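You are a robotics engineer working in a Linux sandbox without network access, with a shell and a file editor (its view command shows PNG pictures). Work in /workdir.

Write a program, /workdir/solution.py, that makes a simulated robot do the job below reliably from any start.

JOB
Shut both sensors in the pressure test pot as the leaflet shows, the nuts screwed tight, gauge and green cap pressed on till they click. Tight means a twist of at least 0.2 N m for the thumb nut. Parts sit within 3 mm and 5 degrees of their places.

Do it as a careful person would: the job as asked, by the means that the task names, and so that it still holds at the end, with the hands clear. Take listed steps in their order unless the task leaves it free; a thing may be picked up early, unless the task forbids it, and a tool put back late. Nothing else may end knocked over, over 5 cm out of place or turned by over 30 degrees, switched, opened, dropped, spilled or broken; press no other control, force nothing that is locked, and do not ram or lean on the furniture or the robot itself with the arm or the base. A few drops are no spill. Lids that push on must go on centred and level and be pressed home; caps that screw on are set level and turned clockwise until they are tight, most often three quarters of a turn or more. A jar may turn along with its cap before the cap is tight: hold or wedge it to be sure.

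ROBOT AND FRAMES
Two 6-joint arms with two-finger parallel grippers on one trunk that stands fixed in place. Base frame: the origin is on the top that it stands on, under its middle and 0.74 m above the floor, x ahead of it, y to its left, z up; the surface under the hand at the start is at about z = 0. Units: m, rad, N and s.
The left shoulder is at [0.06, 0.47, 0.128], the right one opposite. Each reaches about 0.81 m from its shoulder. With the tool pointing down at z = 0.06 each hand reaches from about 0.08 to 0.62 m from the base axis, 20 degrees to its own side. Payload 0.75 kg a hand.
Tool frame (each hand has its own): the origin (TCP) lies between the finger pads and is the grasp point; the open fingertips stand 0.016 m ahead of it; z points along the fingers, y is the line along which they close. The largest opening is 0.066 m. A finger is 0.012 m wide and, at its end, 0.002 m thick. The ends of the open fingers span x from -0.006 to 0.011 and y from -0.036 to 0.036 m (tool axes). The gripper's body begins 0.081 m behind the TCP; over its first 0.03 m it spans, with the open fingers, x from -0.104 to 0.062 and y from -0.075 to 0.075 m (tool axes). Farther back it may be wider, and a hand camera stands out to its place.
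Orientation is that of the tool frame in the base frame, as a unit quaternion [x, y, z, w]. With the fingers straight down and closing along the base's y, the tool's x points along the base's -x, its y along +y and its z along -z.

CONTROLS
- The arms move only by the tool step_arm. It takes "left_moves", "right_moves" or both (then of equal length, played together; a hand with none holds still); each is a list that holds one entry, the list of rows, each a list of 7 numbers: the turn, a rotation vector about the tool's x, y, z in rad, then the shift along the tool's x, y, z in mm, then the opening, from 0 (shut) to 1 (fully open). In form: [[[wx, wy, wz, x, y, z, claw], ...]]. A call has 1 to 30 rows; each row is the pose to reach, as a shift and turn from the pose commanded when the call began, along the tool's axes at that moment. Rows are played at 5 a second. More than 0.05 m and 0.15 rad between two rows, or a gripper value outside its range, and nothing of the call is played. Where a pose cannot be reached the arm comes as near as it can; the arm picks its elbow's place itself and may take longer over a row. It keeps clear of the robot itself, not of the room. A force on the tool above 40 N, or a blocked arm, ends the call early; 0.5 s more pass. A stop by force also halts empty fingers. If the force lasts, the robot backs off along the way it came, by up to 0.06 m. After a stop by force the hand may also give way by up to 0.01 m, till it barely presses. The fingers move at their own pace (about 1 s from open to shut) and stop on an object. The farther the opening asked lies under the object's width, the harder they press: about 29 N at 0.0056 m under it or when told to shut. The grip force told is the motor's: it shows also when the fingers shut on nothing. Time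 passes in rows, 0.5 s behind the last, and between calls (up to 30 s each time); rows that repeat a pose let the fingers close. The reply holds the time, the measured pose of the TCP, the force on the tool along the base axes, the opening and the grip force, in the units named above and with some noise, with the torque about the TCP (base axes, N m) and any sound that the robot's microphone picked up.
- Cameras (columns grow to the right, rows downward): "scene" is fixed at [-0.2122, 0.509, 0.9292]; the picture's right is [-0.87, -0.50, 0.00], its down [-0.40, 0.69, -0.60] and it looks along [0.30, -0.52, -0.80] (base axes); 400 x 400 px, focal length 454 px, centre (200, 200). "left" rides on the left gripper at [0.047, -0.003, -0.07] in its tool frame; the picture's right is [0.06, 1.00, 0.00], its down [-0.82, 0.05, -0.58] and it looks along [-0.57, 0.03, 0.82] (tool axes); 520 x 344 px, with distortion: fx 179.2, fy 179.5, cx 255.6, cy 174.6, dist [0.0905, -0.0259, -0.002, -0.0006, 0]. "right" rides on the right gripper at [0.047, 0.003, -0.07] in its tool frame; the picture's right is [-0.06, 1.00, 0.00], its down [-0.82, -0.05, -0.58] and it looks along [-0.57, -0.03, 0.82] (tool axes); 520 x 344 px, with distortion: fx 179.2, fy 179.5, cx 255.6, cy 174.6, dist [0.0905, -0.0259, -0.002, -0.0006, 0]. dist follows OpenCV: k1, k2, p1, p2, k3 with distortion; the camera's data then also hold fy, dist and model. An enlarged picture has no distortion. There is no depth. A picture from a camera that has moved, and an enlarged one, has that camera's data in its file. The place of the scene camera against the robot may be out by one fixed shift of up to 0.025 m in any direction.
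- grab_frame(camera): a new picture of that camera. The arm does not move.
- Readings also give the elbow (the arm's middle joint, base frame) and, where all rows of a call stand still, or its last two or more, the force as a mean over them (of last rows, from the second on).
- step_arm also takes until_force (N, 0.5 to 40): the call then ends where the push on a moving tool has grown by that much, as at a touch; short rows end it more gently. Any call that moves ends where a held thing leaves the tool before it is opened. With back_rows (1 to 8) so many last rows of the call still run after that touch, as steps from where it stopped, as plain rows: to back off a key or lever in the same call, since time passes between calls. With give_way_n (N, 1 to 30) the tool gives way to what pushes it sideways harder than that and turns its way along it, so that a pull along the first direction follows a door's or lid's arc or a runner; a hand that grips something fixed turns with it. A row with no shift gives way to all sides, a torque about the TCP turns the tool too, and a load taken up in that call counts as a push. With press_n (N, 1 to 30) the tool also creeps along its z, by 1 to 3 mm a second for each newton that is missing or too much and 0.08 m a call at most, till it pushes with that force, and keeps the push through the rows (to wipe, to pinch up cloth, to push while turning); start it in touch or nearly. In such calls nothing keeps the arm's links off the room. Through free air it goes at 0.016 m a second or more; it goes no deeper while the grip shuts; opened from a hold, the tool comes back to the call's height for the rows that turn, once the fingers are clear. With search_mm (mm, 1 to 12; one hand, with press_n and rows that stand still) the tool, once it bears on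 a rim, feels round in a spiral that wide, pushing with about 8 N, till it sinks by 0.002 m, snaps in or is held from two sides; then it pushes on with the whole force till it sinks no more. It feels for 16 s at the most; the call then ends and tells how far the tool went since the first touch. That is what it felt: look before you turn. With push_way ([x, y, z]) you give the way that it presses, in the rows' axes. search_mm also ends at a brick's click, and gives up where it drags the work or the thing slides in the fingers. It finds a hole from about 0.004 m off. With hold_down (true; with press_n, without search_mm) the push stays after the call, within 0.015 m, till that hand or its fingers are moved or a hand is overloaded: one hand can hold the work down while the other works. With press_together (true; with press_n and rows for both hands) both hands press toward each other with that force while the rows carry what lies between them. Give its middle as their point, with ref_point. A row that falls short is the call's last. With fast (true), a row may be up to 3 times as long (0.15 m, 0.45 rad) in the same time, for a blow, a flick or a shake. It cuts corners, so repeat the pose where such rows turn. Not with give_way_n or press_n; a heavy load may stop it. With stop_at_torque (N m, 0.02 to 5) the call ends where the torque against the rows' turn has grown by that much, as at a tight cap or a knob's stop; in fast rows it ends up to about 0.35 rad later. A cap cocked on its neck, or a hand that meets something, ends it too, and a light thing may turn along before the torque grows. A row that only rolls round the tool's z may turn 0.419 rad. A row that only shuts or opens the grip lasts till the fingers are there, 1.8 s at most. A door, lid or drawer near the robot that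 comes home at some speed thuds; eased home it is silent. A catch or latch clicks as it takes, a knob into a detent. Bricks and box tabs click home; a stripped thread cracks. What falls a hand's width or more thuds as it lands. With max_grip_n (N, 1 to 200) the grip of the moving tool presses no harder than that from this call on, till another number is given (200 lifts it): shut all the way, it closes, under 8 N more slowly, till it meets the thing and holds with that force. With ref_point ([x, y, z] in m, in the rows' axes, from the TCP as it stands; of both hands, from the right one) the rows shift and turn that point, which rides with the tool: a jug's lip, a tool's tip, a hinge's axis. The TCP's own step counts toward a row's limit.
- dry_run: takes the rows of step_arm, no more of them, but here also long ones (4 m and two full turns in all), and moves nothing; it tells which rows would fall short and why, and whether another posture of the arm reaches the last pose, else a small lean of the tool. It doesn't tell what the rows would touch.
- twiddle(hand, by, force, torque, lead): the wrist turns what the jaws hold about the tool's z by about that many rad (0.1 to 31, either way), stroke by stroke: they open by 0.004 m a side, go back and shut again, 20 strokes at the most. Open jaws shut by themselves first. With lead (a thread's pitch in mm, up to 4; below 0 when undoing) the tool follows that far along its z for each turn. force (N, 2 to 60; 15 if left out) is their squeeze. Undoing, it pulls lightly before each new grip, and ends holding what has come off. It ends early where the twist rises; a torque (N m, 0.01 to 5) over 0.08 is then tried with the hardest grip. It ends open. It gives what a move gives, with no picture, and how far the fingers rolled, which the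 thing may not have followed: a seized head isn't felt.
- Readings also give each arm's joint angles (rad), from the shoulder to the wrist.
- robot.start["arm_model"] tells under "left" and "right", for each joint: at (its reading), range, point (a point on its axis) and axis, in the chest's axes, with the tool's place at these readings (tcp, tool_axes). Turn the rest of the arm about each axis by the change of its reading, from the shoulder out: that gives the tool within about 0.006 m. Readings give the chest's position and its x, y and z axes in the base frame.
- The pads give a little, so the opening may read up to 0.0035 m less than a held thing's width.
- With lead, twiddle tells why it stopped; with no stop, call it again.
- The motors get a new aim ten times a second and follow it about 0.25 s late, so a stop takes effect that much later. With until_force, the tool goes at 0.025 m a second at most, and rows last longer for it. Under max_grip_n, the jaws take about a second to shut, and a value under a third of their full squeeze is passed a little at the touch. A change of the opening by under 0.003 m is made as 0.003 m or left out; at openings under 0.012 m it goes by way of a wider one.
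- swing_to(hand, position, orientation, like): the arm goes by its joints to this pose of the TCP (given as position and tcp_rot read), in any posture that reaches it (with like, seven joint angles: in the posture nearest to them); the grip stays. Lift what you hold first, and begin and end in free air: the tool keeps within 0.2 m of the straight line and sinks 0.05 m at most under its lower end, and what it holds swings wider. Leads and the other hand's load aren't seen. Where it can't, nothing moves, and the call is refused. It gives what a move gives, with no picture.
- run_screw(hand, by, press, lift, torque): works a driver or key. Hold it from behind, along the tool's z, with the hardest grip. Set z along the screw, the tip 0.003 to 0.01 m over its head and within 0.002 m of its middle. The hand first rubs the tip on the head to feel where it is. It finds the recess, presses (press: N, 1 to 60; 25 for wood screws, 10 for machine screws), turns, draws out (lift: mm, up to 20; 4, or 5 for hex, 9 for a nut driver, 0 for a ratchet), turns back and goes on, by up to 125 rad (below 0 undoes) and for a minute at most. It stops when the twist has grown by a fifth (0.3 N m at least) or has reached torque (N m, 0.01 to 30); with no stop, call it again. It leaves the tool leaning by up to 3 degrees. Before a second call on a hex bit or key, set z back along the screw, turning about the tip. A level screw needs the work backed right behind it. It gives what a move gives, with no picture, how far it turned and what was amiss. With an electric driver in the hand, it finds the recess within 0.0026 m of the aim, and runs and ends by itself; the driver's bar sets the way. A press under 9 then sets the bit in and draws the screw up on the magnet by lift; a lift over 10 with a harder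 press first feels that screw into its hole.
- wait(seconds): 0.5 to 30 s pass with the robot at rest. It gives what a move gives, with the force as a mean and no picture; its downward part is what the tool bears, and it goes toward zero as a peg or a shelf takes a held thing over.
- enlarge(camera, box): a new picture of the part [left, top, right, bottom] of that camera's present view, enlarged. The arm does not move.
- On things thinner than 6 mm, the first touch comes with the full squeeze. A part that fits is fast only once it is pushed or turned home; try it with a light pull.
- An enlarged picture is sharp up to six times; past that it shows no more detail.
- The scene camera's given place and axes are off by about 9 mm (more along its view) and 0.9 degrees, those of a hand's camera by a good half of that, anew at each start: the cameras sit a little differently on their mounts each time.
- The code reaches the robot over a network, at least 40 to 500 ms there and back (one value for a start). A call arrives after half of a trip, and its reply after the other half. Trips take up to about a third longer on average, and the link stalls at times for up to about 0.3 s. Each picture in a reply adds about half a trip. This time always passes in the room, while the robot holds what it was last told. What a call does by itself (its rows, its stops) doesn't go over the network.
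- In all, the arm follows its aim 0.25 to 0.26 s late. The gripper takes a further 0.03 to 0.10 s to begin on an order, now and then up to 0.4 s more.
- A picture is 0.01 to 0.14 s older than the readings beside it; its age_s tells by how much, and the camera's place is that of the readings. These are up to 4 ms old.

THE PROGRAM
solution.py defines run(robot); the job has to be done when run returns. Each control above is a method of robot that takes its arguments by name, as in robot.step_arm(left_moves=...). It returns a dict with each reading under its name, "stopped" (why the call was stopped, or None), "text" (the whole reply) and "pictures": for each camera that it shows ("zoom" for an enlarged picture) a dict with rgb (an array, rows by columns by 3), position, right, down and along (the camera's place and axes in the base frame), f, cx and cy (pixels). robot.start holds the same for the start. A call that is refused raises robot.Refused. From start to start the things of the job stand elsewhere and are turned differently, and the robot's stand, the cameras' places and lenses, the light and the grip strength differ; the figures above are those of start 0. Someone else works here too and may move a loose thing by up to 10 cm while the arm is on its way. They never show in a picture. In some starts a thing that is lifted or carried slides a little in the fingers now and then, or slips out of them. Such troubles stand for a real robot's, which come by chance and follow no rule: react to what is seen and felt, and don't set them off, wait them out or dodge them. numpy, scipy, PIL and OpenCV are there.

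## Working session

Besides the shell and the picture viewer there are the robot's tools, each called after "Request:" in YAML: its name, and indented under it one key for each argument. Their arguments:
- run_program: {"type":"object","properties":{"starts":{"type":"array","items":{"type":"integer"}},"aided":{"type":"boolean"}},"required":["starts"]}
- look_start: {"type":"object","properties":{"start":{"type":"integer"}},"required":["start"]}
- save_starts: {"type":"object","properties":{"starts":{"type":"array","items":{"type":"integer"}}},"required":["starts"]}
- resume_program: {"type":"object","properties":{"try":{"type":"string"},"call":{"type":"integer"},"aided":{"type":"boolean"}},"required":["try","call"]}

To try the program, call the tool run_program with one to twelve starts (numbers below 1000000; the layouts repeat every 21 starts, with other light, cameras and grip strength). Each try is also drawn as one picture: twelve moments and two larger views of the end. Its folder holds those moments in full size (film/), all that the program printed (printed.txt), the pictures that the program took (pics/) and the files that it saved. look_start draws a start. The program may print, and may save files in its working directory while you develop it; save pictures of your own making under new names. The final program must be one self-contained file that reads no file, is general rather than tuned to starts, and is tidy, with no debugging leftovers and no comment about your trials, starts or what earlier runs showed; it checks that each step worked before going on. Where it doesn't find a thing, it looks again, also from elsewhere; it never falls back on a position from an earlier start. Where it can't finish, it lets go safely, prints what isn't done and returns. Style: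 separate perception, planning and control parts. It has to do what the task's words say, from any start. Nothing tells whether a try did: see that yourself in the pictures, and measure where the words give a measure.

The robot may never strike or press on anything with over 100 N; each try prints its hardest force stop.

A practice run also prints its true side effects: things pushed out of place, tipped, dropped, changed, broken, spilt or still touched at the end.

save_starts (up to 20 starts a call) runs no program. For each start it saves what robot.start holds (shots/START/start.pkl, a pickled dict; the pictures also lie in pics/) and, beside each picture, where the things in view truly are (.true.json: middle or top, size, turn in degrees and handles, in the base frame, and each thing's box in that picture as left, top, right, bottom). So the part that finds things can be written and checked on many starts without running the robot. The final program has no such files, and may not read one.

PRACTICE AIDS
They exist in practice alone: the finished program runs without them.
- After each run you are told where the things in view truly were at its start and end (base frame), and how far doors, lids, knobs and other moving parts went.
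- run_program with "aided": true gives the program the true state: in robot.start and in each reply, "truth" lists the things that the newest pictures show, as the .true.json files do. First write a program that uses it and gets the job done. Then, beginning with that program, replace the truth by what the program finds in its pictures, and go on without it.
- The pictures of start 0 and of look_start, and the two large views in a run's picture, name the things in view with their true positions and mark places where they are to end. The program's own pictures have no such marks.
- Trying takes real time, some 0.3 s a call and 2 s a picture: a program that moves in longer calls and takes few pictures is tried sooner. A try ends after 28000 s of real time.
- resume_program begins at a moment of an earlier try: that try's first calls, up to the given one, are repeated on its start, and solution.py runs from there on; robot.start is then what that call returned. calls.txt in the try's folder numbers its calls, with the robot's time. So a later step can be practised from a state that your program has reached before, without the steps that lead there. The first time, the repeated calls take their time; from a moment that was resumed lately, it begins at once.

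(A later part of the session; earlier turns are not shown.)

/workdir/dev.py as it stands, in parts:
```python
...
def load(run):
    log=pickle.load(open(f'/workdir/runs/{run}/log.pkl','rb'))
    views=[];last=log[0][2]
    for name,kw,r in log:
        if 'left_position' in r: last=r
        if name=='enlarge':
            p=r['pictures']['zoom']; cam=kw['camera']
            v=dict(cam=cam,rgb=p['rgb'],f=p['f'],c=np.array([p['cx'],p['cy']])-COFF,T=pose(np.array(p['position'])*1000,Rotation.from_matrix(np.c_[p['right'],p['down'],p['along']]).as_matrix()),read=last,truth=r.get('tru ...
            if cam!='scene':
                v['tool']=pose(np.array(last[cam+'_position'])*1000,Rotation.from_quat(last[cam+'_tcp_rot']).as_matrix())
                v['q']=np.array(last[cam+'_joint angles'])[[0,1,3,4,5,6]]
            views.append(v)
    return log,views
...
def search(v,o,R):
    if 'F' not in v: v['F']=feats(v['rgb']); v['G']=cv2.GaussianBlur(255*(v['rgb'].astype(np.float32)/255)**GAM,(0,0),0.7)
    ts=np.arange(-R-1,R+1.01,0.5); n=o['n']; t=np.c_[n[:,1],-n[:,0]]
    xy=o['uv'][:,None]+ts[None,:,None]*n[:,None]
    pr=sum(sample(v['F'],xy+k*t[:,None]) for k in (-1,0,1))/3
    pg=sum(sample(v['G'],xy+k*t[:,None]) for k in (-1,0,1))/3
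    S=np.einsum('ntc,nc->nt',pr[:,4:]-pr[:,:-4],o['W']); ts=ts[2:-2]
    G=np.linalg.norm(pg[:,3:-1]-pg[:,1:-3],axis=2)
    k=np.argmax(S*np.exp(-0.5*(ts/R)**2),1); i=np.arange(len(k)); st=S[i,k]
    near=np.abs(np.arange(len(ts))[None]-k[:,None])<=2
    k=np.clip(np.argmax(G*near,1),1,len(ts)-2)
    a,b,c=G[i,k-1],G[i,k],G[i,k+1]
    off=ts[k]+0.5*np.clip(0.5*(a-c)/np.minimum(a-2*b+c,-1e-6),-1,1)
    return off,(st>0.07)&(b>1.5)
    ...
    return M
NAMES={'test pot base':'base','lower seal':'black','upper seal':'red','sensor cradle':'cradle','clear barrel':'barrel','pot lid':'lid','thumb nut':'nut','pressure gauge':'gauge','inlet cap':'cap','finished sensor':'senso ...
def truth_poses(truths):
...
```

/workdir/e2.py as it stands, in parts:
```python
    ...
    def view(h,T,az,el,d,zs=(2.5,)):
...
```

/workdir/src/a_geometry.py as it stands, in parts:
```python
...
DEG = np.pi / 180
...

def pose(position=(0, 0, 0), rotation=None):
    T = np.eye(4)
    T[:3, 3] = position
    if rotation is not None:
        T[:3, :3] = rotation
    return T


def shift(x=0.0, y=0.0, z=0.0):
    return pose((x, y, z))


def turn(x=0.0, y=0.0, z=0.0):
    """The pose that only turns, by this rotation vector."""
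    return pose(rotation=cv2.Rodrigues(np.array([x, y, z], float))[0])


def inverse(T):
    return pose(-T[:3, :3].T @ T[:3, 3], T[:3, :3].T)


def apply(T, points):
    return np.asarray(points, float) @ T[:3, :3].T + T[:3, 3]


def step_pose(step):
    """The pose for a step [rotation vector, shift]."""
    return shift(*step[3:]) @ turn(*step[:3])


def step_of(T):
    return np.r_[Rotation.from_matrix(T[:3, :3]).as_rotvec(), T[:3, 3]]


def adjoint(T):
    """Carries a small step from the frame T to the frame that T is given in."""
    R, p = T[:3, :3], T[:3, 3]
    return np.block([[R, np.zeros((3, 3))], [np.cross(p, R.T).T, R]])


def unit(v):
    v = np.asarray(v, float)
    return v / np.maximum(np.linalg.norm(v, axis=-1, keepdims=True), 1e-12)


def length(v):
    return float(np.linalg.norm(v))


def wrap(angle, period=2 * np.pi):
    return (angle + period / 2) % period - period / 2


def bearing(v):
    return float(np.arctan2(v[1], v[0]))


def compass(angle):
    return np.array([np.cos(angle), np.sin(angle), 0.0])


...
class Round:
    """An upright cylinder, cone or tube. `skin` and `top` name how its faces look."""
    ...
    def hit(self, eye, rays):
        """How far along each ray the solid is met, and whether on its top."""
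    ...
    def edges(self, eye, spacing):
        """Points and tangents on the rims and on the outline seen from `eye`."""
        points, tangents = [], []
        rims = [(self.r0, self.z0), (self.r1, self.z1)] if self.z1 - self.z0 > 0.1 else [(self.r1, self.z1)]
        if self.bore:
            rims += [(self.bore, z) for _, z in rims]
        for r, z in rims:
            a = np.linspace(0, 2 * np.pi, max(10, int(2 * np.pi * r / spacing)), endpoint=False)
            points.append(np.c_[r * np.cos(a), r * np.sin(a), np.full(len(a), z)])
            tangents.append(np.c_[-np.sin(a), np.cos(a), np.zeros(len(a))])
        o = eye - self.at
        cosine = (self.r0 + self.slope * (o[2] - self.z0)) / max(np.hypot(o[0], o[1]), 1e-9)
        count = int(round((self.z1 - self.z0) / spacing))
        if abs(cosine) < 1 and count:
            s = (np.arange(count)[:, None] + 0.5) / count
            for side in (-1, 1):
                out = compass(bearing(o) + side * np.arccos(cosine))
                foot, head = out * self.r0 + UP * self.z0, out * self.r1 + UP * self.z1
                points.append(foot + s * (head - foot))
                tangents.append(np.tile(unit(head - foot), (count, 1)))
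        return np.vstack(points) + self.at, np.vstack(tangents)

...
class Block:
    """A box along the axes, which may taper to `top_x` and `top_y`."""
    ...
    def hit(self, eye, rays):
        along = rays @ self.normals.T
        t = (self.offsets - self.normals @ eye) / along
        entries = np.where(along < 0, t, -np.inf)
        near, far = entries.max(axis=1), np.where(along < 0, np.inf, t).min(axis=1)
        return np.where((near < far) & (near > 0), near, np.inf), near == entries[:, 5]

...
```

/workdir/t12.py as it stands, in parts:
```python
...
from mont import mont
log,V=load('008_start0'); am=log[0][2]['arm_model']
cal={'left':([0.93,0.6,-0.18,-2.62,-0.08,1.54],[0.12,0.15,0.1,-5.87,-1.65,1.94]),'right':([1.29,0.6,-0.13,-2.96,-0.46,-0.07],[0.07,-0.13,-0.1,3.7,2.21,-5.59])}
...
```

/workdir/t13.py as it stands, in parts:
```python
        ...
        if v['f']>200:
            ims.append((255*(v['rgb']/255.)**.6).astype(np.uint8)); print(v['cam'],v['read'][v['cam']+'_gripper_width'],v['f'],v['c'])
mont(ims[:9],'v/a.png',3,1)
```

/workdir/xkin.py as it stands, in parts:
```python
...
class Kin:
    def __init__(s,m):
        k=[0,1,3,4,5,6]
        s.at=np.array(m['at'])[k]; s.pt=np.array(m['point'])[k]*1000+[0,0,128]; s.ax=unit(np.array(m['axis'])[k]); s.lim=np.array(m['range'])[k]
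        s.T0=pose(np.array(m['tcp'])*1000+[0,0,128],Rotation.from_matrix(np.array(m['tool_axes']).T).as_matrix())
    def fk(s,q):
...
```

View /workdir/v/a.png

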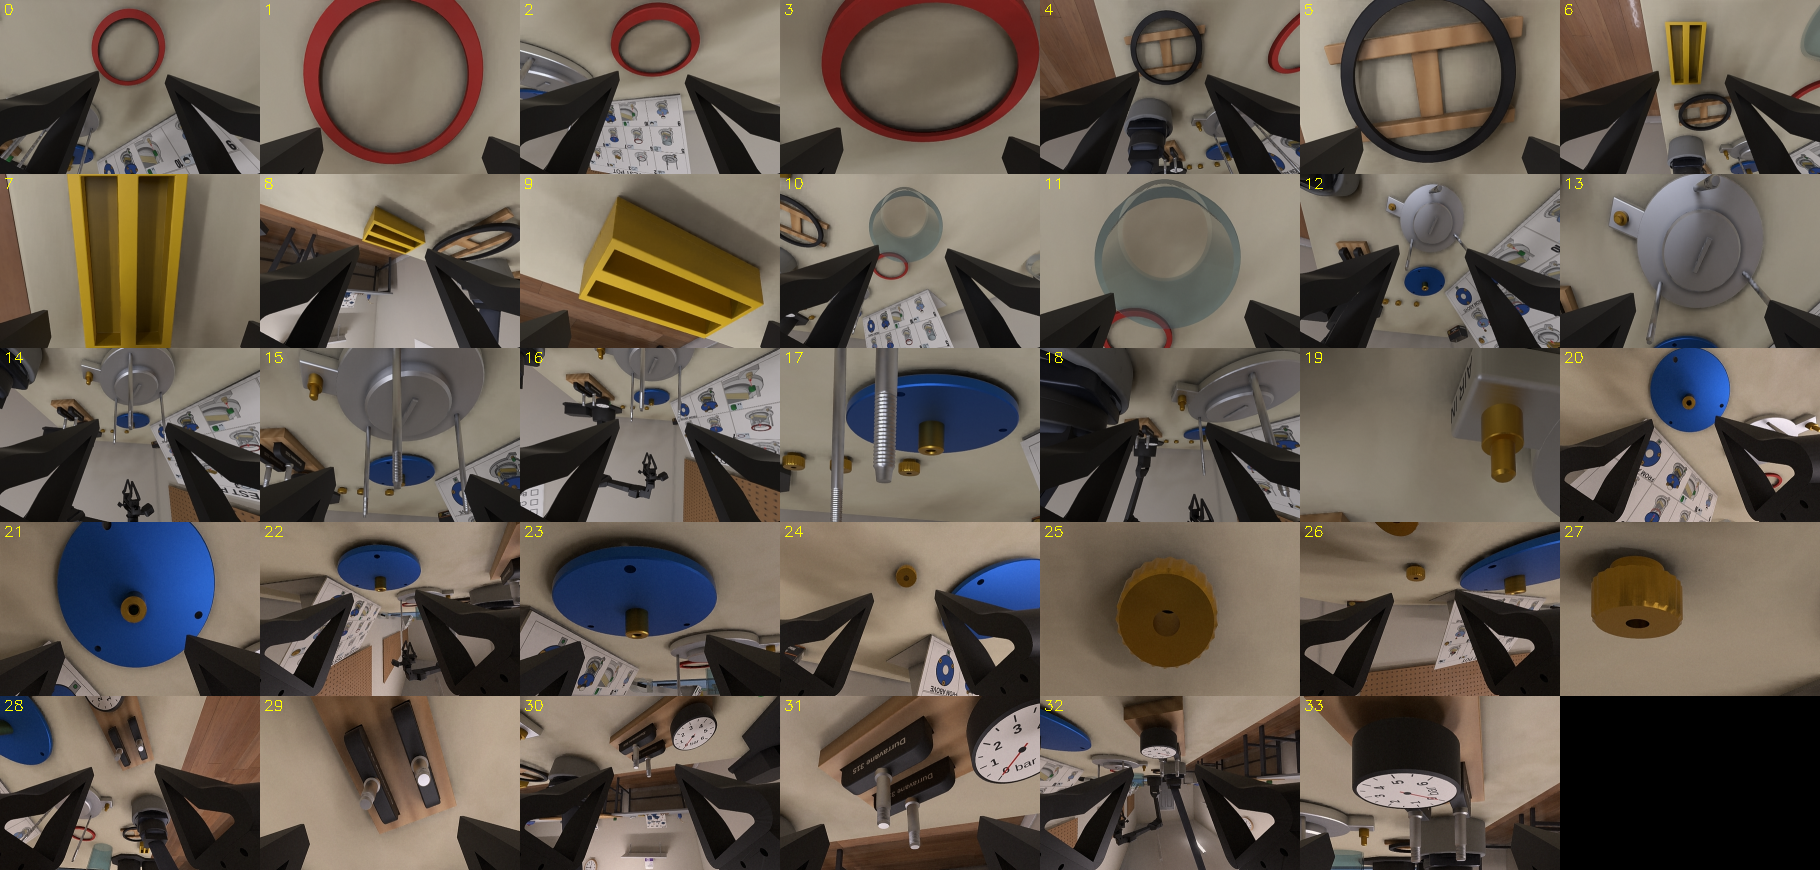

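```bash
cd /workdir && mkdir -p old && mv t[0-9]*.py e[0-9].py o[0-9].txt xkin.py ba4.pkl old/ && cat >> src/a_geometry.py <<'E'


class Shape:
    """A rigid body made of solids."""

    def __init__(self, *solids):
        self.solids = solids
        self.points = np.vstack([solid.edges(np.array([1e4, 0, 0]), 8.0)[0] for solid in solids])
        self.low, self.high = self.points.min(axis=0), self.points.max(axis=0)
        self.middle = (self.low + self.high) / 2
        self.radius = np.linalg.norm(self.points - self.middle, axis=1).max() + 1

    def distance(self, points):
        return np.min([solid.distance(points) for solid in self.solids], axis=0)


def link(start, end, radius):
    """Pose and shape of a round bar between two points."""
    along = unit(np.subtract(end, start))
    side = unit(np.cross(along, (0.36, 0.48, 0.8)))
    T = pose(start, np.c_[side, np.cross(along, side), along])
    return T, Shape(Round('robot', radius, 0, length(np.subtract(end, start))))


class Chain:
    """The kinematics of one arm."""

    JOINTS = [0, 1, 3, 4, 5, 6]

    def __init__(self, model, chest):
        self.home = np.array(model['at'])[self.JOINTS]
        self.limits = np.array(model['range'])[self.JOINTS]
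        self.pivots = apply(chest, np.array(model['point'])[self.JOINTS] * 1000)
        self.axes = unit(np.array(model['axis'])[self.JOINTS]) @ chest[:3, :3].T
        axes = Rotation.from_matrix(np.array(model['tool_axes']).T).as_matrix()
        self.tool = chest @ pose(np.array(model['tcp']) * 1000, axes)
        self.shoulder, self.elbow, self.wrist = self.pivots[[1, 2, 4]]

    def forward(self, q):
        """The tool's pose, its Jacobian in the tool's frame, and the joints' places."""
        R, p = np.eye(3), np.zeros(3)
        axes, pivots = np.zeros((6, 3)), np.zeros((6, 3))
        for i in range(6):
            axes[i], pivots[i] = R @ self.axes[i], R @ self.pivots[i] + p
            R = R @ cv2.Rodrigues(self.axes[i] * (q[i] - self.home[i]))[0]
            p = pivots[i] - R @ self.pivots[i]
        T = pose(p, R) @ self.tool
        R = T[:3, :3]
        return T, np.vstack([(axes @ R).T, (np.cross(axes, T[:3, 3] - pivots) @ R).T]), pivots

    def refine(self, T, q):
        """The joint angles near q that put the tool at T, or None."""
        q = np.array(q, float)
        for _ in range(12):
            reached, J, _ = self.forward(q)
            miss = step_of(inverse(reached) @ T)
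            if length(miss[:3]) < 1e-5 and length(miss[3:]) < 3e-3:
                return q
            change = np.linalg.lstsq(J, miss, rcond=None)[0]
            q += change * min(1.0, 0.6 / np.abs(change).max())
        return None

    def solve(self, T):
        """The joint angles, elbow up, that put the tool at T, or None."""
        upper, fore = length(self.elbow - self.shoulder), length(self.wrist - self.elbow)

        def posture(wrist):
            out = wrist - self.shoulder
            span = length(out)
            lift = np.arccos(np.clip((upper ** 2 + span ** 2 - fore ** 2) / (2 * upper * span), -1, 1))
            bend = np.arccos(np.clip((upper ** 2 + fore ** 2 - span ** 2) / (2 * upper * fore), -1, 1))
            return np.array([bearing(out), -np.arcsin(out[2] / span) - lift, -bend])

        wrist = apply(T @ inverse(self.tool), self.wrist)
        if length(wrist - self.shoulder) > upper + fore - 2:
            return None
        change = posture(wrist) - posture(self.wrist)
        q = self.home.copy()
        q[:3] += wrap(change[0]) * np.sign(self.axes[0, 2]), change[1], change[2]
        for joint in (4, 5):
            reached, J, _ = self.forward(q)
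            axis, which = reached[:3, :3] @ J[:3, joint], 2 if joint == 4 else 0
            now, wanted = (v - axis * (v @ axis) for v in (reached[:3, which], T[:3, which]))
            q[joint] += np.arctan2(np.cross(now, wanted) @ axis, now @ wanted)
        q = self.refine(T, q)
        return None if q is None else wrap(q)

    def margin(self, q):
        """How far the nearest joint is from its limit."""
        return float(np.minimum(q - self.limits[:, 0], self.limits[:, 1] - q).min())
E
cat > src/b_parts.py <<'E'


# ======================================================================
# The parts and the robot: their sizes and looks.
# ======================================================================

HANDS = ('left', 'right')
OPEN = 66.0

# How a face stands out: by its lightness, its red against green and its blue against green (all as
# logarithms), and how much a step in lightness of either sign counts as well.
SKINS = {
    'ground': (0, 0, 0, 0), 'robot': (-1, 0, 0, 0), 'black': (-1, 0, 0, 0), 'hole': (-1, 0, 0, 0),
    'white': (1, 0, 0, 0), 'red': (0, 1, 0, 0), 'green': (0, -1, -0.5, 0), 'blue': (0, -0.7, 0.7, 0),
    'yellow': (0, 0, -1, 0), 'yellow top': (1, 0, -1, 0), 'brass': (0, 0.3, -1, 0), 'wood': (0, 1, -0.5, 0),
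    'steel': (0, 0, 1.5, 0.6), 'steel top': (0, 0, 1.5, 0.6), 'glass': (0, -3, 1, 0.2),
}
SKIN_NUMBER = {skin: number for number, skin in enumerate(SKINS)}
SKIN_WEIGHTS = np.array(list(SKINS.values()), float)

RODS = [62 * compass(angle * DEG) for angle in (90, 210, 330)]
ROD_TOP = 130.0
INLET = np.array([0.0, -91.1, 0.0])
INLET_TOP = 35.2
SLOT = 10.05

SHAPES = {
    'base': Shape(
        Round('steel', 74, 1, 13.3), Round('steel', 74, 13.3, 14, top_radius=73.3, top='steel top'),
        Round('steel', 44.5, 14, 24), Round('steel', 44.5, 24, 26, top_radius=42.5, top='steel top'),
        Block('steel', (-13.5, 13.5), (-103.7, -70), (0, 14.1), top='steel top'),
        Round('brass', 6.5, 14.1, 24.1, INLET), Round('brass', 3.7, 24.1, INLET_TOP - 0.7, INLET),
        Round('brass', 3.7, INLET_TOP - 0.7, INLET_TOP, INLET, top_radius=3),
        *[Round('steel', 3, 14, ROD_TOP - 3, rod) for rod in RODS],
        *[Round('steel', 2.5, ROD_TOP - 3, ROD_TOP, rod, top_radius=2) for rod in RODS]),
    'lower seal': Shape(Round('black', 52.5, 0, 6, bore=45.5)),
    'upper seal': Shape(Round('red', 54, 5.7, 8, bore=45.4), Round('red', 54, 0, 5.7, bore=50.5)),
    'cradle': Shape(
        Block('yellow', (-37, 37), (-21, 21), (0, 5)),
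        *[Block('yellow', (-37, 37), y, (5, 20), top='yellow top') for y in ((-21, -16.5), (-3.6, 3.6), (16.5, 21))],
        *[Block('yellow', x, (-21, 21), (5, 20), top='yellow top') for x in ((-37, -34.6), (34.6, 37))]),
    'sensor': Shape(Block('black', (-32.5, 32.5), (-6.15, 6.15), (0, 29.7)), Round('steel', 4.1, 29.7, 68)),
    'barrel': Shape(Round('glass', 50, 0, 90, bore=45.3)),
    'lid': Shape(
        Round('blue', 72, 6, 12.2), Round('blue', 72, 12.2, 13.2, top_radius=71),
        Round('brass', 10.9, 13.2, 34.7), Round('brass', 10.9, 34.7, 35, top_radius=10.6),
        Round('hole', 4.3, 35, 35.02), *[Round('hole', 3.55, 13.2, 13.22, rod) for rod in RODS]),
    'nut': Shape(Round('brass', 7.5, 0, 5), Round('brass', 12.37, 5, 14), Round('brass', 12.37, 14, 15, top_radius=11.3)),
    'gauge': Shape(Round('black', 24.9, 19, 42.3), Round('black', 24.9, 42.3, 43, top_radius=24.2),
                   Round('white', 22.85, 43, 43.02)),
    'cap': Shape(Round('green', 7, 0, 14)),
    'holder': Shape(Block('wood', (-75, 75), (-34, 34), (0, 16))),
}

FINGER = dict(x0=-27.0, x1=27.0, tx0=-5.0, tx1=8.0, y0=4.5, y1=25.0, ty0=0.0, ty1=1.5, tz=16.0)


def finger(side, opening, spare=0.0):
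    """One finger in the tool's frame; `spare` makes it that much stouter."""
    g = FINGER

    def across(inner, outer):
        return tuple(sorted((side * (opening / 2 + inner - spare), side * (opening / 2 + outer + spare))))

    return Block('robot', (g['x0'] - spare, g['x1'] + spare), across(g['y0'], g['y1']), (-45, g['tz'] + spare),
                 top_x=(g['tx0'] - spare, g['tx1'] + spare), top_y=across(g['ty0'], g['ty1']))


def kind_of(name):
    return name.rstrip(' 123')
E
cat > src/c_perception.py <<'E'


# ======================================================================
# Perception: one joint estimate of the parts' poses and of the arms' and
# cameras' own errors, corrected by fitting outlines to pictures.
# ======================================================================

def spread(rotation, position):
    """Six standard deviations from degrees and mm, each given as one number or three."""
    return np.r_[np.ones(3) * rotation * DEG, np.ones(3) * position]


def read_pose(reading, hand):
    return pose(np.array(reading[hand + '_position']) * 1000,
                Rotation.from_quat(reading[hand + '_tcp_rot']).as_matrix())


def picture_pose(picture):
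    axes = np.c_[picture['right'], picture['down'], picture['along']]
    return pose(np.array(picture['position']) * 1000, Rotation.from_matrix(axes).as_matrix())


class Belief:
    """A Kalman filter over a tree of frames: hands, cameras and parts."""

    JOINT_DOUBT = np.r_[np.full(6, 2.5 * DEG), np.array([0.0, 0.5, 0.5, 0.3, 0.5, 0.0]) * DEG + 1e-6]
    SLACK = spread(0.1, 0.4)
    MOUNT_DOUBT = {'scene': spread(1.0, 15), 'left': spread(0.7, 6), 'right': spread(0.7, 6)}

    def __init__(self, start):
        self.mean, self.slots, self.parents, self.cov = {}, {}, {}, np.zeros((0, 0))
        self.chains, self.joints, self.mounts, self.openings = {}, {}, {}, {}
        self.parts, self.cache = {}, {}
        chest = pose(np.array(start['chest position']) * 1000,
                     Rotation.from_matrix(np.array(start['chest axes']).T).as_matrix())
        for hand in HANDS:
            self.chains[hand] = Chain(start['arm_model'][hand], chest)
            self.enter(hand + ' joints', np.zeros(12), self.JOINT_DOUBT)
            self.enter(hand, np.eye(4), self.SLACK)
            self.joints[hand] = self.chains[hand].home
        self.sense(start)
        for camera, doubt in self.MOUNT_DOUBT.items():
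            mount = picture_pose(start['pictures'][camera])
            if camera in HANDS:
                mount = inverse(self.chains[camera].forward(self.joints[camera])[0]) @ mount
            self.mounts[camera] = mount
            self.enter(camera + ' camera', mount, doubt, camera if camera in HANDS else None)

    def enter(self, name, mean, doubt, parent=None):
        """Sets a frame anew, independent of all else."""
        if name not in self.slots:
            self.slots[name] = slice(len(self.cov), len(self.cov) + len(doubt))
            self.cov = np.pad(self.cov, (0, len(doubt)))
        slot = self.slots[name]
        self.cov[slot, :] = self.cov[:, slot] = 0
        self.cov[slot, slot] = np.diag(doubt ** 2)
        self.mean[name], self.parents[name] = mean, parent

    def put(self, name, T, doubt, parent=None):
        self.enter(name, T, doubt, parent)
        self.parts[name] = SHAPES[kind_of(name)]

    def loosen(self, name, doubt):
        slot = self.slots[name]
        self.cov[slot, slot] += np.diag(doubt ** 2)

    def attach(self, name, parent):
        """From now on the part moves with another frame; it stays where it is."""
        self.mean[name], rows = self.relative(parent, name)
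        self.parents[name] = parent
        slot = self.slots[name]
        self.cov[slot, :] = rows @ self.cov
        self.cov[:, slot] = self.cov @ rows.T

    def sense(self, reading):
        """Takes in the arms' readings."""
        for hand in HANDS:
            q = np.array(reading[hand + '_joint angles'])[Chain.JOINTS]
            T, J, _ = self.chains[hand].forward(q)
            weights = np.r_[np.full(3, 1 / 6e-4), np.full(3, 1 / 0.04)]
            miss = step_of(inverse(T) @ read_pose(reading, hand))
            rows = np.vstack([J * weights[:, None], np.eye(6) / 4e-4])
            self.move_joints(hand, q + np.linalg.lstsq(rows, np.r_[miss * weights, np.zeros(6)], rcond=None)[0])
            self.openings[hand] = reading[hand + '_gripper_width'] * 1000

    def move_joints(self, hand, q):
        """What the arm's error had beyond its model fades as the arm moves on."""
        kept = np.exp(-length(q - self.joints[hand]) / 0.5)
        slot = self.slots[hand]
        self.joints[hand] = q
        self.mean[hand] = step_pose(kept * step_of(self.mean[hand]))
        self.cov[slot, :] *= kept
        self.cov[:, slot] *= kept
        self.cov[slot, slot] += np.diag((1 - kept ** 2) * self.SLACK ** 2)

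    def arm(self, hand, q):
        """The tool's true pose at the readings q, its Jacobian by the arm's errors, and the joints' places."""
        errors = self.mean[hand + ' joints']
        key = q.tobytes() + errors.tobytes()
        if self.cache.get(hand, (None,))[0] != key:
            T, J, _ = self.chains[hand].forward(q)
            levers = -T[2, :3] @ J[3:] / 400
            T, J, pivots = self.chains[hand].forward(q + errors[:6] + errors[6:] * levers)
            self.cache[hand] = key, (T, np.c_[J, J * levers], pivots)
        return self.cache[hand][1]

    def joints_for(self, hand, T, near=None):
        """The readings at which the tool is truly at T, or None."""
        chain = self.chains[hand]
        q = chain.solve(T) if near is None else near
        for _ in range(3):
            if q is not None:
                q = chain.refine(chain.forward(q)[0] @ inverse(self.tool_at(hand, q)) @ T, q)
        return q

    def tool_at(self, hand, q):
        return self.arm(hand, q)[0] @ self.mean[hand]

    def where(self, name):
        if name in HANDS:
            return self.tool_at(name, self.joints[name])
        return np.eye(4) if name is None else self.where(self.parents[name]) @ self.mean[name]

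    def jacobian(self, name):
        """How the frame steps, in its own axes, with each entry of the state."""
        J = np.zeros((6, len(self.cov)))
        if name is not None:
            if name in HANDS:
                J[:, self.slots[name + ' joints']] = self.arm(name, self.joints[name])[1]
            else:
                J = self.jacobian(self.parents[name])
            J = adjoint(inverse(self.mean[name])) @ J
            J[:, self.slots[name]] += np.eye(6)
        return J

    def between(self, base, name):
        return inverse(self.where(base)) @ self.where(name)

    def relative(self, base, name):
        T = self.between(base, name)
        return T, self.jacobian(name) - adjoint(inverse(T)) @ self.jacobian(base)

    def doubt(self, base, name):
        """The standard deviations of one frame against another."""
        J = self.relative(base, name)[1]
        return np.sqrt(np.diag(J @ self.cov @ J.T))

    def corrected(self, mean, change):
        self.mean = {name: value + change[self.slots[name]] if value.ndim == 1
                     else value @ step_pose(change[self.slots[name]]) for name, value in mean.items()}

    def learn(self, J, miss, doubt):
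        """Takes in that J times the state's error is `miss`, give or take `doubt`."""
        gain = self.cov @ J.T @ np.linalg.inv(J @ self.cov @ J.T + np.diag(doubt ** 2))
        self.corrected(self.mean, gain @ miss)
        self.cov -= gain @ J @ self.cov
        self.cov = (self.cov + self.cov.T) / 2

    def blockers(self, camera):
        """Poses and shapes of all that may hide a part from the camera."""
        bodies = [(name, self.where(name), shape) for name, shape in self.parts.items()]
        for hand in HANDS:
            bodies.append((None, self.where(hand), own_fingers(round(self.openings[hand]))))
        return bodies


def own_fingers(opening):
    return Shape(finger(1, opening, 1.0), finger(-1, opening, 1.0))


class View:
    """An undistorted picture, made ready for finding edges."""

    def __init__(self, belief, camera, picture):
        self.camera, self.frame = camera, camera + ' camera'
        self.f, self.centre = picture['f'], np.array([picture['cx'], picture['cy']]) - 0.5
        self.size = np.array(picture['rgb'].shape[1::-1])
        self.colour = cv2.GaussianBlur(picture['rgb'].astype(np.float32), (0, 0), 0.7)
        logs = np.log(self.colour + 12)
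        self.tone = np.dstack([logs.mean(axis=2), logs[..., 0] - logs[..., 1], logs[..., 2] - logs[..., 1]])
        if camera in HANDS:
            tool = picture_pose(picture) @ inverse(belief.mounts[camera])
            q = belief.chains[camera].refine(tool, belief.joints[camera])
            belief.move_joints(camera, belief.joints[camera] if q is None else q)
        self.joints, self.openings = dict(belief.joints), dict(belief.openings)

    def pixels(self, points):
        return points[..., :2] / np.maximum(points[..., 2:], 1e-3) * self.f + self.centre

    def rays(self, pixels):
        return np.c_[(pixels - self.centre) / self.f, np.ones(len(pixels))]

    def holds(self, pixels, border=3):
        return np.all((pixels > border) & (pixels < self.size - 1 - border), axis=-1)


def sample(image, pixels):
    pixels = pixels.astype(np.float32)
    return cv2.remap(image, pixels[..., 0], pixels[..., 1], cv2.INTER_LINEAR, borderMode=cv2.BORDER_REPLICATE)


def cast(bodies, camera, rays):
    """For each ray of the camera: the depth, the skin and the solid that it meets first."""
    depth, skin, met = np.full(len(rays), np.inf), np.zeros(len(rays), int), np.zeros(len(rays), np.int64)
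    directions = unit(rays)
    for _, T, shape in bodies:
        A = inverse(T) @ camera
        eye, middle = A[:3, 3], A[:3, :3].T @ (shape.middle - A[:3, 3])
        ahead = np.maximum(directions @ middle, 0)
        near = np.nonzero(middle @ middle - ahead ** 2 < shape.radius ** 2)[0]
        if not len(near):
            continue
        local = rays[near] @ A[:3, :3].T
        for solid in shape.solids:
            with np.errstate(divide='ignore', invalid='ignore'):
                t, on_top = solid.hit(eye, local)
            first = t < depth[near]
            which = near[first]
            depth[which], met[which] = t[first], id(solid)
            skin[which] = np.where(on_top[first], SKIN_NUMBER[solid.top], SKIN_NUMBER[solid.skin])
    return depth, skin, met


class Outline:
    """The points of a shape at which the view should show an edge, and the contrast due there."""

    SPACING = 6.0

    def __init__(self, view, camera, T, shape, bodies):
        self.view = view
        A = inverse(camera) @ T
        eye = inverse(A)[:3, 3]
        spacing = self.SPACING * max(length(eye - shape.middle), 60) / view.f
        edges = [solid.edges(eye, min(spacing, shape.radius / 4)) for solid in shape.solids]
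        owners = np.concatenate([np.full(len(e[0]), id(solid), np.int64) for e, solid in zip(edges, shape.solids)])
        self.points, self.tangents = (np.vstack(column) for column in zip(*edges))
        self.weights = np.zeros((len(self.points), 4))
        self.project(A)
        owners = owners[self.keep((self.local[:, 2] > 15) & view.holds(self.pixels))]
        count = len(owners)
        sides = np.vstack([self.pixels - 0.25 * self.normals, self.pixels + 0.25 * self.normals])
        depth, skin, met = (column.reshape(2, count) for column in cast(bodies, camera, view.rays(sides)))
        before, after = SKIN_WEIGHTS[skin]
        self.weights = np.c_[after[:, :3] - before[:, :3], np.maximum(before[:, 3], after[:, 3])]
        own = met == owners
        self.outward = own[0] * 1.0 - own[1]
        stepped = (skin[0] != skin[1]) | ((np.minimum(depth, 1e6).max(axis=0) > self.local[:, 2] + 8)
                                          & (self.weights[:, 3] > 0.5))
        kept = own.any(axis=0) & stepped & (depth.min(axis=0) > self.local[:, 2] - 3.2) & self.weights.any(axis=1)
        self.outward = self.outward[self.keep(kept)]

    def __len__(self):
        return len(self.points)

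    def keep(self, which):
        for name in ('points', 'tangents', 'weights', 'local', 'pixels', 'normals'):
            setattr(self, name, getattr(self, name)[which])
        return which

    def project(self, A):
        """Sees the points with the shape at A in the camera's frame."""
        self.A, self.local = A, apply(A, self.points)
        self.pixels = self.view.pixels(self.local)
        along = unit(self.view.pixels(apply(A, self.points + 0.01 * self.tangents)) - self.pixels)
        self.normals = np.c_[-along[:, 1], along[:, 0]]

    def slopes(self, directions):
        """How far the pixels move along these directions with a step of the shape."""
        z = self.local[:, 2:]
        g = np.c_[directions, -(directions * self.local[:, :2]).sum(axis=1, keepdims=True) / z] * self.view.f / z
        g = g @ self.A[:3, :3]
        return np.c_[np.cross(self.points, g), g]

    def contrast(self, steps):
        return np.einsum('ntc,nc->nt', steps, self.weights[:, :3]) + np.abs(steps[..., 0]) * self.weights[:, 3:]

    def best_shift(self, cov):
        """The likeliest shift in the picture, of those that the covariance allows."""
        reach = 3.5 * np.sqrt(np.diag(cov)) + 1
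        pitch = max(1.0, reach.max() / 20)
        shifts = np.stack(np.meshgrid(*[np.arange(-r, r + pitch, pitch) for r in reach]), axis=-1).reshape(-1, 2)
        tone = cv2.GaussianBlur(self.view.tone, (0, 0), 0.7 * pitch)
        pixels, across = self.pixels[:, None] + shifts, 1.2 * pitch * self.normals[:, None]
        votes = np.clip(self.contrast(sample(tone, pixels + across) - sample(tone, pixels - across)), -0.1, 0.3)
        unlikely = np.einsum('ni,ij,nj->n', shifts, np.linalg.inv(cov + np.eye(2)), shifts)
        return shifts[np.argmax(votes.mean(axis=0) - 0.002 * unlikely)]

    def offsets(self, reach):
        """How far along its normal each point has its edge, and whether it has one."""
        t = np.arange(-np.ceil(reach) - 1.5, np.ceil(reach) + 1.6, 0.5)
        line = self.pixels[:, None] + t[:, None] * self.normals[:, None]
        along = (self.normals[:, ::-1] * (1, -1))[:, None]
        tone, colour = (sum(sample(image, line + k * along) for k in (-1, 0, 1)) / 3
                        for image in (self.view.tone, self.view.colour))
        t, rows = t[2:-2], np.arange(len(self))
        contrast = self.contrast(tone[:, 4:] - tone[:, :-4])
        slope = np.linalg.norm(colour[:, 3:-1] - colour[:, 1:-3], axis=2)
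        rough = np.argmax(contrast * np.exp(-0.5 * (t / reach) ** 2), axis=1)
        peak = np.clip(np.argmax(slope * (np.abs(np.arange(len(t)) - rough[:, None]) <= 2), axis=1), 1, len(t) - 2)
        a, b, c = (slope[rows, peak + k] for k in (-1, 0, 1))
        offsets = t[peak] + 0.25 * np.clip((a - c) / np.minimum(a - 2 * b + c, -1e-6), -2, 2)
        return offsets, (contrast[rows, rough] > 0.06) & (b > 1.5) & (b >= a) & (b >= c)


class Fit:
    """Fits a shape to a view. The belief changes only with accept()."""

    FLOOR = np.diag(spread(0.08, 0.08) ** 2)

    def __init__(self, belief, view, name, shape=None):
        self.belief, self.view, self.name = belief, view, name
        self.shape = shape or belief.parts[name]
        self.share, self.count, self.surprise = 0.0, 0, 0.0
        self.mean = belief.mean
        J = belief.relative(view.frame, name)[1]
        self.prior = J @ belief.cov @ J.T + np.diag(spread(1e-3, 1e-3) ** 2)
        self.gain = belief.cov @ J.T @ np.linalg.inv(self.prior)
        self.step = np.zeros(6)
        self.run()
        belief.mean = self.mean

    def trace(self):
        belief = self.belief
        T = belief.where(self.name)
        bodies = belief.blockers(self.view.camera)
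        if self.name not in belief.parts:
            bodies = [(self.name, T, self.shape)]
        return Outline(self.view, belief.where(self.view.frame), T, self.shape, bodies)

    def take(self, step):
        self.step = step
        self.belief.corrected(self.mean, self.gain @ step)
        return self.belief.between(self.view.frame, self.name)

    def run(self):
        outline = self.trace()
        if len(outline) < 8:
            return
        flow = np.array([outline.slopes(np.tile(axis, (len(outline), 1))).mean(axis=0) for axis in np.eye(2)])
        cov, rest = flow @ self.prior @ flow.T, self.prior
        if np.trace(cov) > 1.5:
            gain = self.prior @ flow.T @ np.linalg.inv(cov + np.eye(2) * max(0.5, np.trace(cov) / 400))
            self.take(gain @ outline.best_shift(cov))
            rest = self.prior - gain @ flow @ self.prior
            outline = self.trace()
        if len(outline) < 8:
            return
        G = outline.slopes(outline.normals)
        reach = np.clip(2.5 * np.sqrt(np.einsum('ni,ij,nj->n', G, rest, G).mean()), 3, 16)
        while reach > 2:
            outline.project(self.take(self.improve(outline, reach)))
            reach *= 0.65
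        outline = self.trace()
        self.count = len(outline)
        if self.count < 8:
            return
        for _ in range(2):
            outline.project(self.take(self.improve(outline, 2.0)))
        self.outline = outline
        self.share = float(np.mean(self.agreeing))
        self.surprise = float(self.softened()[0] @ np.linalg.solve(self.prior, self.softened()[0]))

    def improve(self, outline, reach):
        """One robust least-squares step. The seventh unknown is how much larger than life edges look."""
        offsets, found = outline.offsets(reach)
        G = np.c_[outline.slopes(outline.normals), outline.outward]
        target = offsets + G[:, :6] @ self.step
        swell = np.hypot(0.15, 0.08 * self.view.f / outline.local[:, 2].mean())
        prior = np.pad(np.linalg.inv(self.prior), (0, 1))
        x, scale = np.r_[self.step, 0.0], reach / 2.5
        for _ in range(6):
            weights = found / (1 + ((target - G @ x) / scale) ** 2) ** 2 / (0.75 * scale) ** 2
            H, b = G.T @ (G * weights[:, None]), G.T @ (weights * target)
            H[6, 6] += 1 / swell ** 2
            x = np.linalg.solve(H + prior, b)
        self.information = H[:6, :6] - np.outer(H[:6, 6], H[6, :6]) / H[6, 6]
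        self.pull = b[:6] - H[:6, 6] * b[6] / H[6, 6]
        self.agreeing = found & (np.abs(target - G @ x) < max(0.8, 3 * swell))
        return x[:6]

    def softened(self):
        """The step and its covariance, allowing for a model that is not quite exact."""
        soften = np.linalg.inv(np.eye(6) + self.information @ self.FLOOR)
        cov = np.linalg.inv(np.linalg.inv(self.prior) + soften @ self.information)
        return cov @ soften @ self.pull, cov

    def accept(self):
        step, cov = self.softened()
        self.take(step)
        belief = self.belief
        belief.cov -= self.gain @ (self.prior - cov) @ self.gain.T
        belief.cov = (belief.cov + belief.cov.T) / 2
E
cat > lab.py <<'E'
# offline helpers around the src parts
import pickle, glob, os, sys, time
for _f in sorted(glob.glob('/workdir/src/*.py')): exec(compile(open(_f).read(),_f,'exec'))
np.set_printoptions(precision=2,suppress=True,linewidth=170)
TN={'test pot base':'base','lower seal':'lower seal','upper seal':'upper seal','sensor cradle':'cradle','clear barrel':'barrel','pot lid':'lid','thumb nut':'nut','pressure gauge':'gauge','inlet cap':'cap','finished sensor':'sensor','sensor holder':'holder'}
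def truth_poses(truths):
    P={}
    for tr in truths:
        for t in tr or []:
            if t['name'] not in TN: continue
            k=TN[t['name']]; c=np.array(t['centre'])*1000
            T=shift(c[0],c[1],t['foot_top_z'][0]*1000)@turn(z=t['yaw']*DEG)
            if k=='base': T=T@shift(y=15)
            same=[n for n in P if kind_of(n)==k]
            if any(length(P[n][:2,3]-T[:2,3])<8 for n in same): continue
            P[k+(' %d'%(len(same)+1) if k in('nut','sensor') else '')]=T
    return P
def draw(rgb,fits,scale=1):
    im=cv2.resize(rgb,None,fx=scale,fy=scale,interpolation=cv2.INTER_CUBIC)
    for f in fits:
        if not hasattr(f,'outline'): continue
        for p,ok in zip(f.outline.pixels,f.agreeing):
            cv2.circle(im,tuple(np.round(((p+.5)*scale-.5)*16).astype(int)),12,(0,255,0) if ok else (255,0,255),-1,cv2.LINE_AA,4)
    return im
def sheet(ims,cols,name='v/a.png'):
    h=max(i.shape[0] for i in ims); w=max(i.shape[1] for i in ims)
    ims=[np.pad(i,((0,h-i.shape[0]),(0,w-i.shape[1]),(0,0))) for i in ims]
    while len(ims)%cols: ims.append(ims[0]*0)
    cv2.imwrite(name,np.vstack([np.hstack(ims[i:i+cols]) for i in range(0,len(ims),cols)])[...,::-1])
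DM=np.array([1/DEG]*3+[1]*3)
E
cat > t1.py <<'E'
from lab import *
run=sys.argv[1]
log=pickle.load(open(f'runs/{run}/log.pkl','rb'))
B=Belief(log[0][2]); P=truth_poses([r.get('truth') for _,_,r in log])
for n,T in P.items(): B.put(n,T,spread((.02,.02,2),(1,1,.05)))
views=[];t0=time.time()
order=['lid','upper seal','lower seal','cradle','base','barrel','gauge','nut 1','nut 2','nut 3','cap','sensor 1','sensor 2']
for name,kw,r in log[1:]:
    if 'left_position' in r: B.sense(r)
    if name=='enlarge' and kw['box']==[0,0,520,344]:
        views.append(View(B,kw['camera'],r['pictures']['zoom'])); views[-1].rgb=r['pictures']['zoom']['rgb']
ims=[];stat={}
for ps in range(2):
  if ps:
    for h in HANDS:
        B.enter(h+' joints',B.mean[h+' joints'],B.JOINT_DOUBT); B.enter(h+' camera',B.mean[h+' camera'],B.MOUNT_DOUBT[h],h)
    for n in P: B.put(n,P[n],spread((.02,.02,2),(1,1,.05)))
  S=[]
  for i,v in enumerate(views):
    for h in HANDS: B.move_joints(h,v.joints[h])
    B.openings=v.openings; fits=[];txt=''
    for n in order:
        if n not in B.parts: continue
        f=Fit(B,v,n)
        if f.count<8: continue
        fits.append(f); ok=f.share>.6 and f.surprise<40
        txt+=f' {n[:7]}:{f.count},{f.share:.2f},{f.surprise:.0f}'+('' if ok else '!')
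        if ps: stat.setdefault(kind_of(n),[]).append((f.share,f.surprise))
        if ok: f.accept()
    if ps==0 and i%39<4: print(i,v.camera,txt)
    if ps: S.append(step_of(B.mean[v.camera])*DM)
    if ps and i%9==0: ims.append(draw(v.rgb,fits))
  print(time.time()-t0)
  for h in HANDS: print(h,B.mean[h+' joints']/DEG,np.sqrt(np.diag(B.cov))[B.slots[h+' joints']]/DEG,step_of(inverse(B.mounts[h])@B.mean[h+' camera'])*DM,B.doubt(h,h+' camera')*DM,sep='\n   ')
print('slack',np.std(S,axis=0))
for k,s in stat.items(): print(k,len(s),np.percentile(np.array(s)[:,0],[5,25,50]),np.percentile(np.array(s)[:,1],[50,75,95]))
sheet(ims,3)
pickle.dump((B.mean,B.cov,B.slots),open(f'v/bel_{run}.pkl','wb'))
E
python3 t1.py 005_start1 | tail -30; python3 t1.py 005_start0
```

```text
   [0.05 0.16 0.2  0.05 0.11 0.63 0.   0.11 0.27 0.28 0.42 0.  ]
   [ -0.31  -0.51  -0.19  -4.01   5.16 -10.49]
   [0.05 0.37 0.51 0.57 0.39 0.49]
right
   [ 1.32  0.77 -0.57 -3.35 -0.82  1.46  0.   -0.32 -0.17 -0.17  0.16 -0.  ]
   [0.04 0.14 0.21 0.04 0.1  0.63 0.   0.1  0.28 0.27 0.4  0.  ]
   [ 0.    0.15 -0.07 -5.29 -4.08  2.02]
   [0.04 0.36 0.51 0.58 0.36 0.45]
12.076363325119019
left
   [ 0.96  0.58  0.18 -1.58 -1.85 -0.4  -0.    0.01 -0.31 -0.14 -0.1   0.  ]
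   [0.05 0.16 0.2  0.05 0.11 0.67 0.   0.1  0.27 0.28 0.42 0.  ]
   [ -0.3   -0.57  -0.13  -3.91   5.36 -10.75]
   [0.05 0.39 0.54 0.6  0.4  0.49]
right
   [ 1.32  0.8  -0.54 -3.35 -0.81  1.69  0.   -0.33 -0.24 -0.3   0.29 -0.  ]
   [0.04 0.14 0.21 0.04 0.1  0.66 0.   0.1  0.28 0.27 0.4  0.  ]
   [ 0.    0.28 -0.26 -5.5  -4.07  2.03]
   [0.04 0.38 0.54 0.6  0.36 0.45]
slack [0.05 0.03 0.03 0.26 0.4  0.18]
lid 56 [0.28 0.89 0.96] [0.4  1.1  5.84]
upper seal 64 [0.56 0.8  0.84] [0.44 1.22 2.55]
base 78 [0.51 0.65 0.7 ] [0.6  1.22 2.04]
nut 92 [0.13 0.93 1.  ] [0.07 0.21 0.73]
cap 13 [0.   0.   0.96] [0.03 0.11 0.25]
lower seal 34 [0.73 0.79 0.82] [0.22 0.96 3.16]
gauge 22 [0.   0.48 0.54] [0.41 0.69 1.19]
sensor 68 [0.08 0.57 0.66] [0.08 0.25 0.89]
barrel 29 [0.89 0.91 1.  ] [0.2  0.43 1.84]
cradle 8 [0.83 0.84 0.85] [0.36 0.57 7.92]
0 left  lid:87,0.87,1 upper s:51,0.88,2 base:276,0.57,2! nut 3:13,0.77,1 sensor :15,0.73,1
1 left  lid:92,0.72,1 upper s:64,0.97,0 lower s:32,0.97,0 cradle:62,0.97,2 base:243,0.57,1! barrel:30,0.90,1 gauge:40,0.50,0! nut 1:29,0.97,0 nut 2:33,0.91,0 nut 3:33,1.00,0 sensor :24,0.83,0 sensor :26,0.58,0!
2 left  upper s:50,0.82,2 base:330,0.59,1! barrel:11,0.91,3
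3 left  lid:89,0.63,3 upper s:73,1.00,1 lower s:54,1.00,1 cradle:20,0.95,0 base:178,0.51,0! barrel:33,0.55,0! nut 1:26,1.00,1 nut 2:23,0.78,0 nut 3:24,1.00,0
39 right  lid:43,0.98,2 lower s:23,0.74,1 base:276,0.88,2
40 right  lid:79,0.91,1 upper s:43,0.93,2 lower s:43,0.79,1 cradle:72,0.79,0 base:304,0.77,0 barrel:18,0.72,0 gauge:38,0.82,2 sensor :29,0.72,2 sensor :30,0.60,0!
41 right  lid:118,1.00,1 lower s:22,0.77,1 base:285,0.81,3 nut 3:31,1.00,0
42 right  lid:116,0.98,4 upper s:29,0.90,0 base:252,0.75,1 nut 1:24,1.00,0 nut 3:27,1.00,0
5.996391773223877
left
   [ 0.8   0.88 -0.05 -2.49 -0.15  1.43  0.   -0.1  -0.15 -0.17 -0.28  0.  ]
   [0.04 0.13 0.19 0.04 0.09 0.65 0.   0.08 0.25 0.27 0.4  0.  ]
   [ 0.12  0.09  0.11 -6.39 -1.82  1.26]
   [0.05 0.37 0.53 0.58 0.32 0.42]
right
   [ 1.09  1.   -0.24 -2.79 -0.49 -0.   -0.   -0.23  0.03 -0.13 -0.33 -0.  ]
   [0.05 0.15 0.23 0.04 0.13 0.63 0.   0.12 0.28 0.28 0.41 0.  ]
   [ 0.14 -0.05 -0.4   3.42  1.99 -5.39]
   [0.04 0.36 0.52 0.56 0.43 0.55]
11.45136284828186
left
   [ 0.8   0.9  -0.07 -2.48 -0.14  1.5   0.   -0.11 -0.14 -0.32 -0.44  0.  ]
   [0.04 0.13 0.19 0.04 0.09 0.66 0.   0.08 0.25 0.26 0.4  0.  ]
   [ 0.12  0.06  0.17 -6.33 -1.86  1.2 ]
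   [0.05 0.38 0.54 0.59 0.32 0.42]
right
   [ 1.09  1.07 -0.29 -2.79 -0.53  0.03 -0.   -0.27  0.13 -0.26 -0.58 -0.  ]
   [0.05 0.15 0.23 0.04 0.13 0.67 0.   0.12 0.28 0.28 0.41 0.  ]
   [ 0.14 -0.03 -0.44  3.41  2.17 -5.64]
   [0.04 0.39 0.55 0.59 0.44 0.56]
slack [0.03 0.04 0.05 0.18 0.21 0.31]
lid 71 [0.7  0.89 0.92] [0.26 0.75 3.89]
upper seal 53 [0.82 0.86 0.88] [0.42 0.71 4.02]
base 78 [0.57 0.67 0.75] [0.67 1.17 3.26]
sensor 34 [0.07 0.56 0.67] [0.1  0.19 0.85]
lower seal 26 [0.4  0.78 0.85] [0.48 1.53 4.6 ]
cradle 13 [0.2  0.79 0.84] [0.07 0.28 1.48]
barrel 32 [0.7  0.88 0.92] [0.21 0.52 0.95]
gauge 16 [0.28 0.46 0.5 ] [0.3  0.64 1.67]
nut 96 [0.78 0.9  0.93] [0.05 0.13 0.5 ]
cap 8 [0.77 0.85 0.86] [0.36 0.55 1.51]
```

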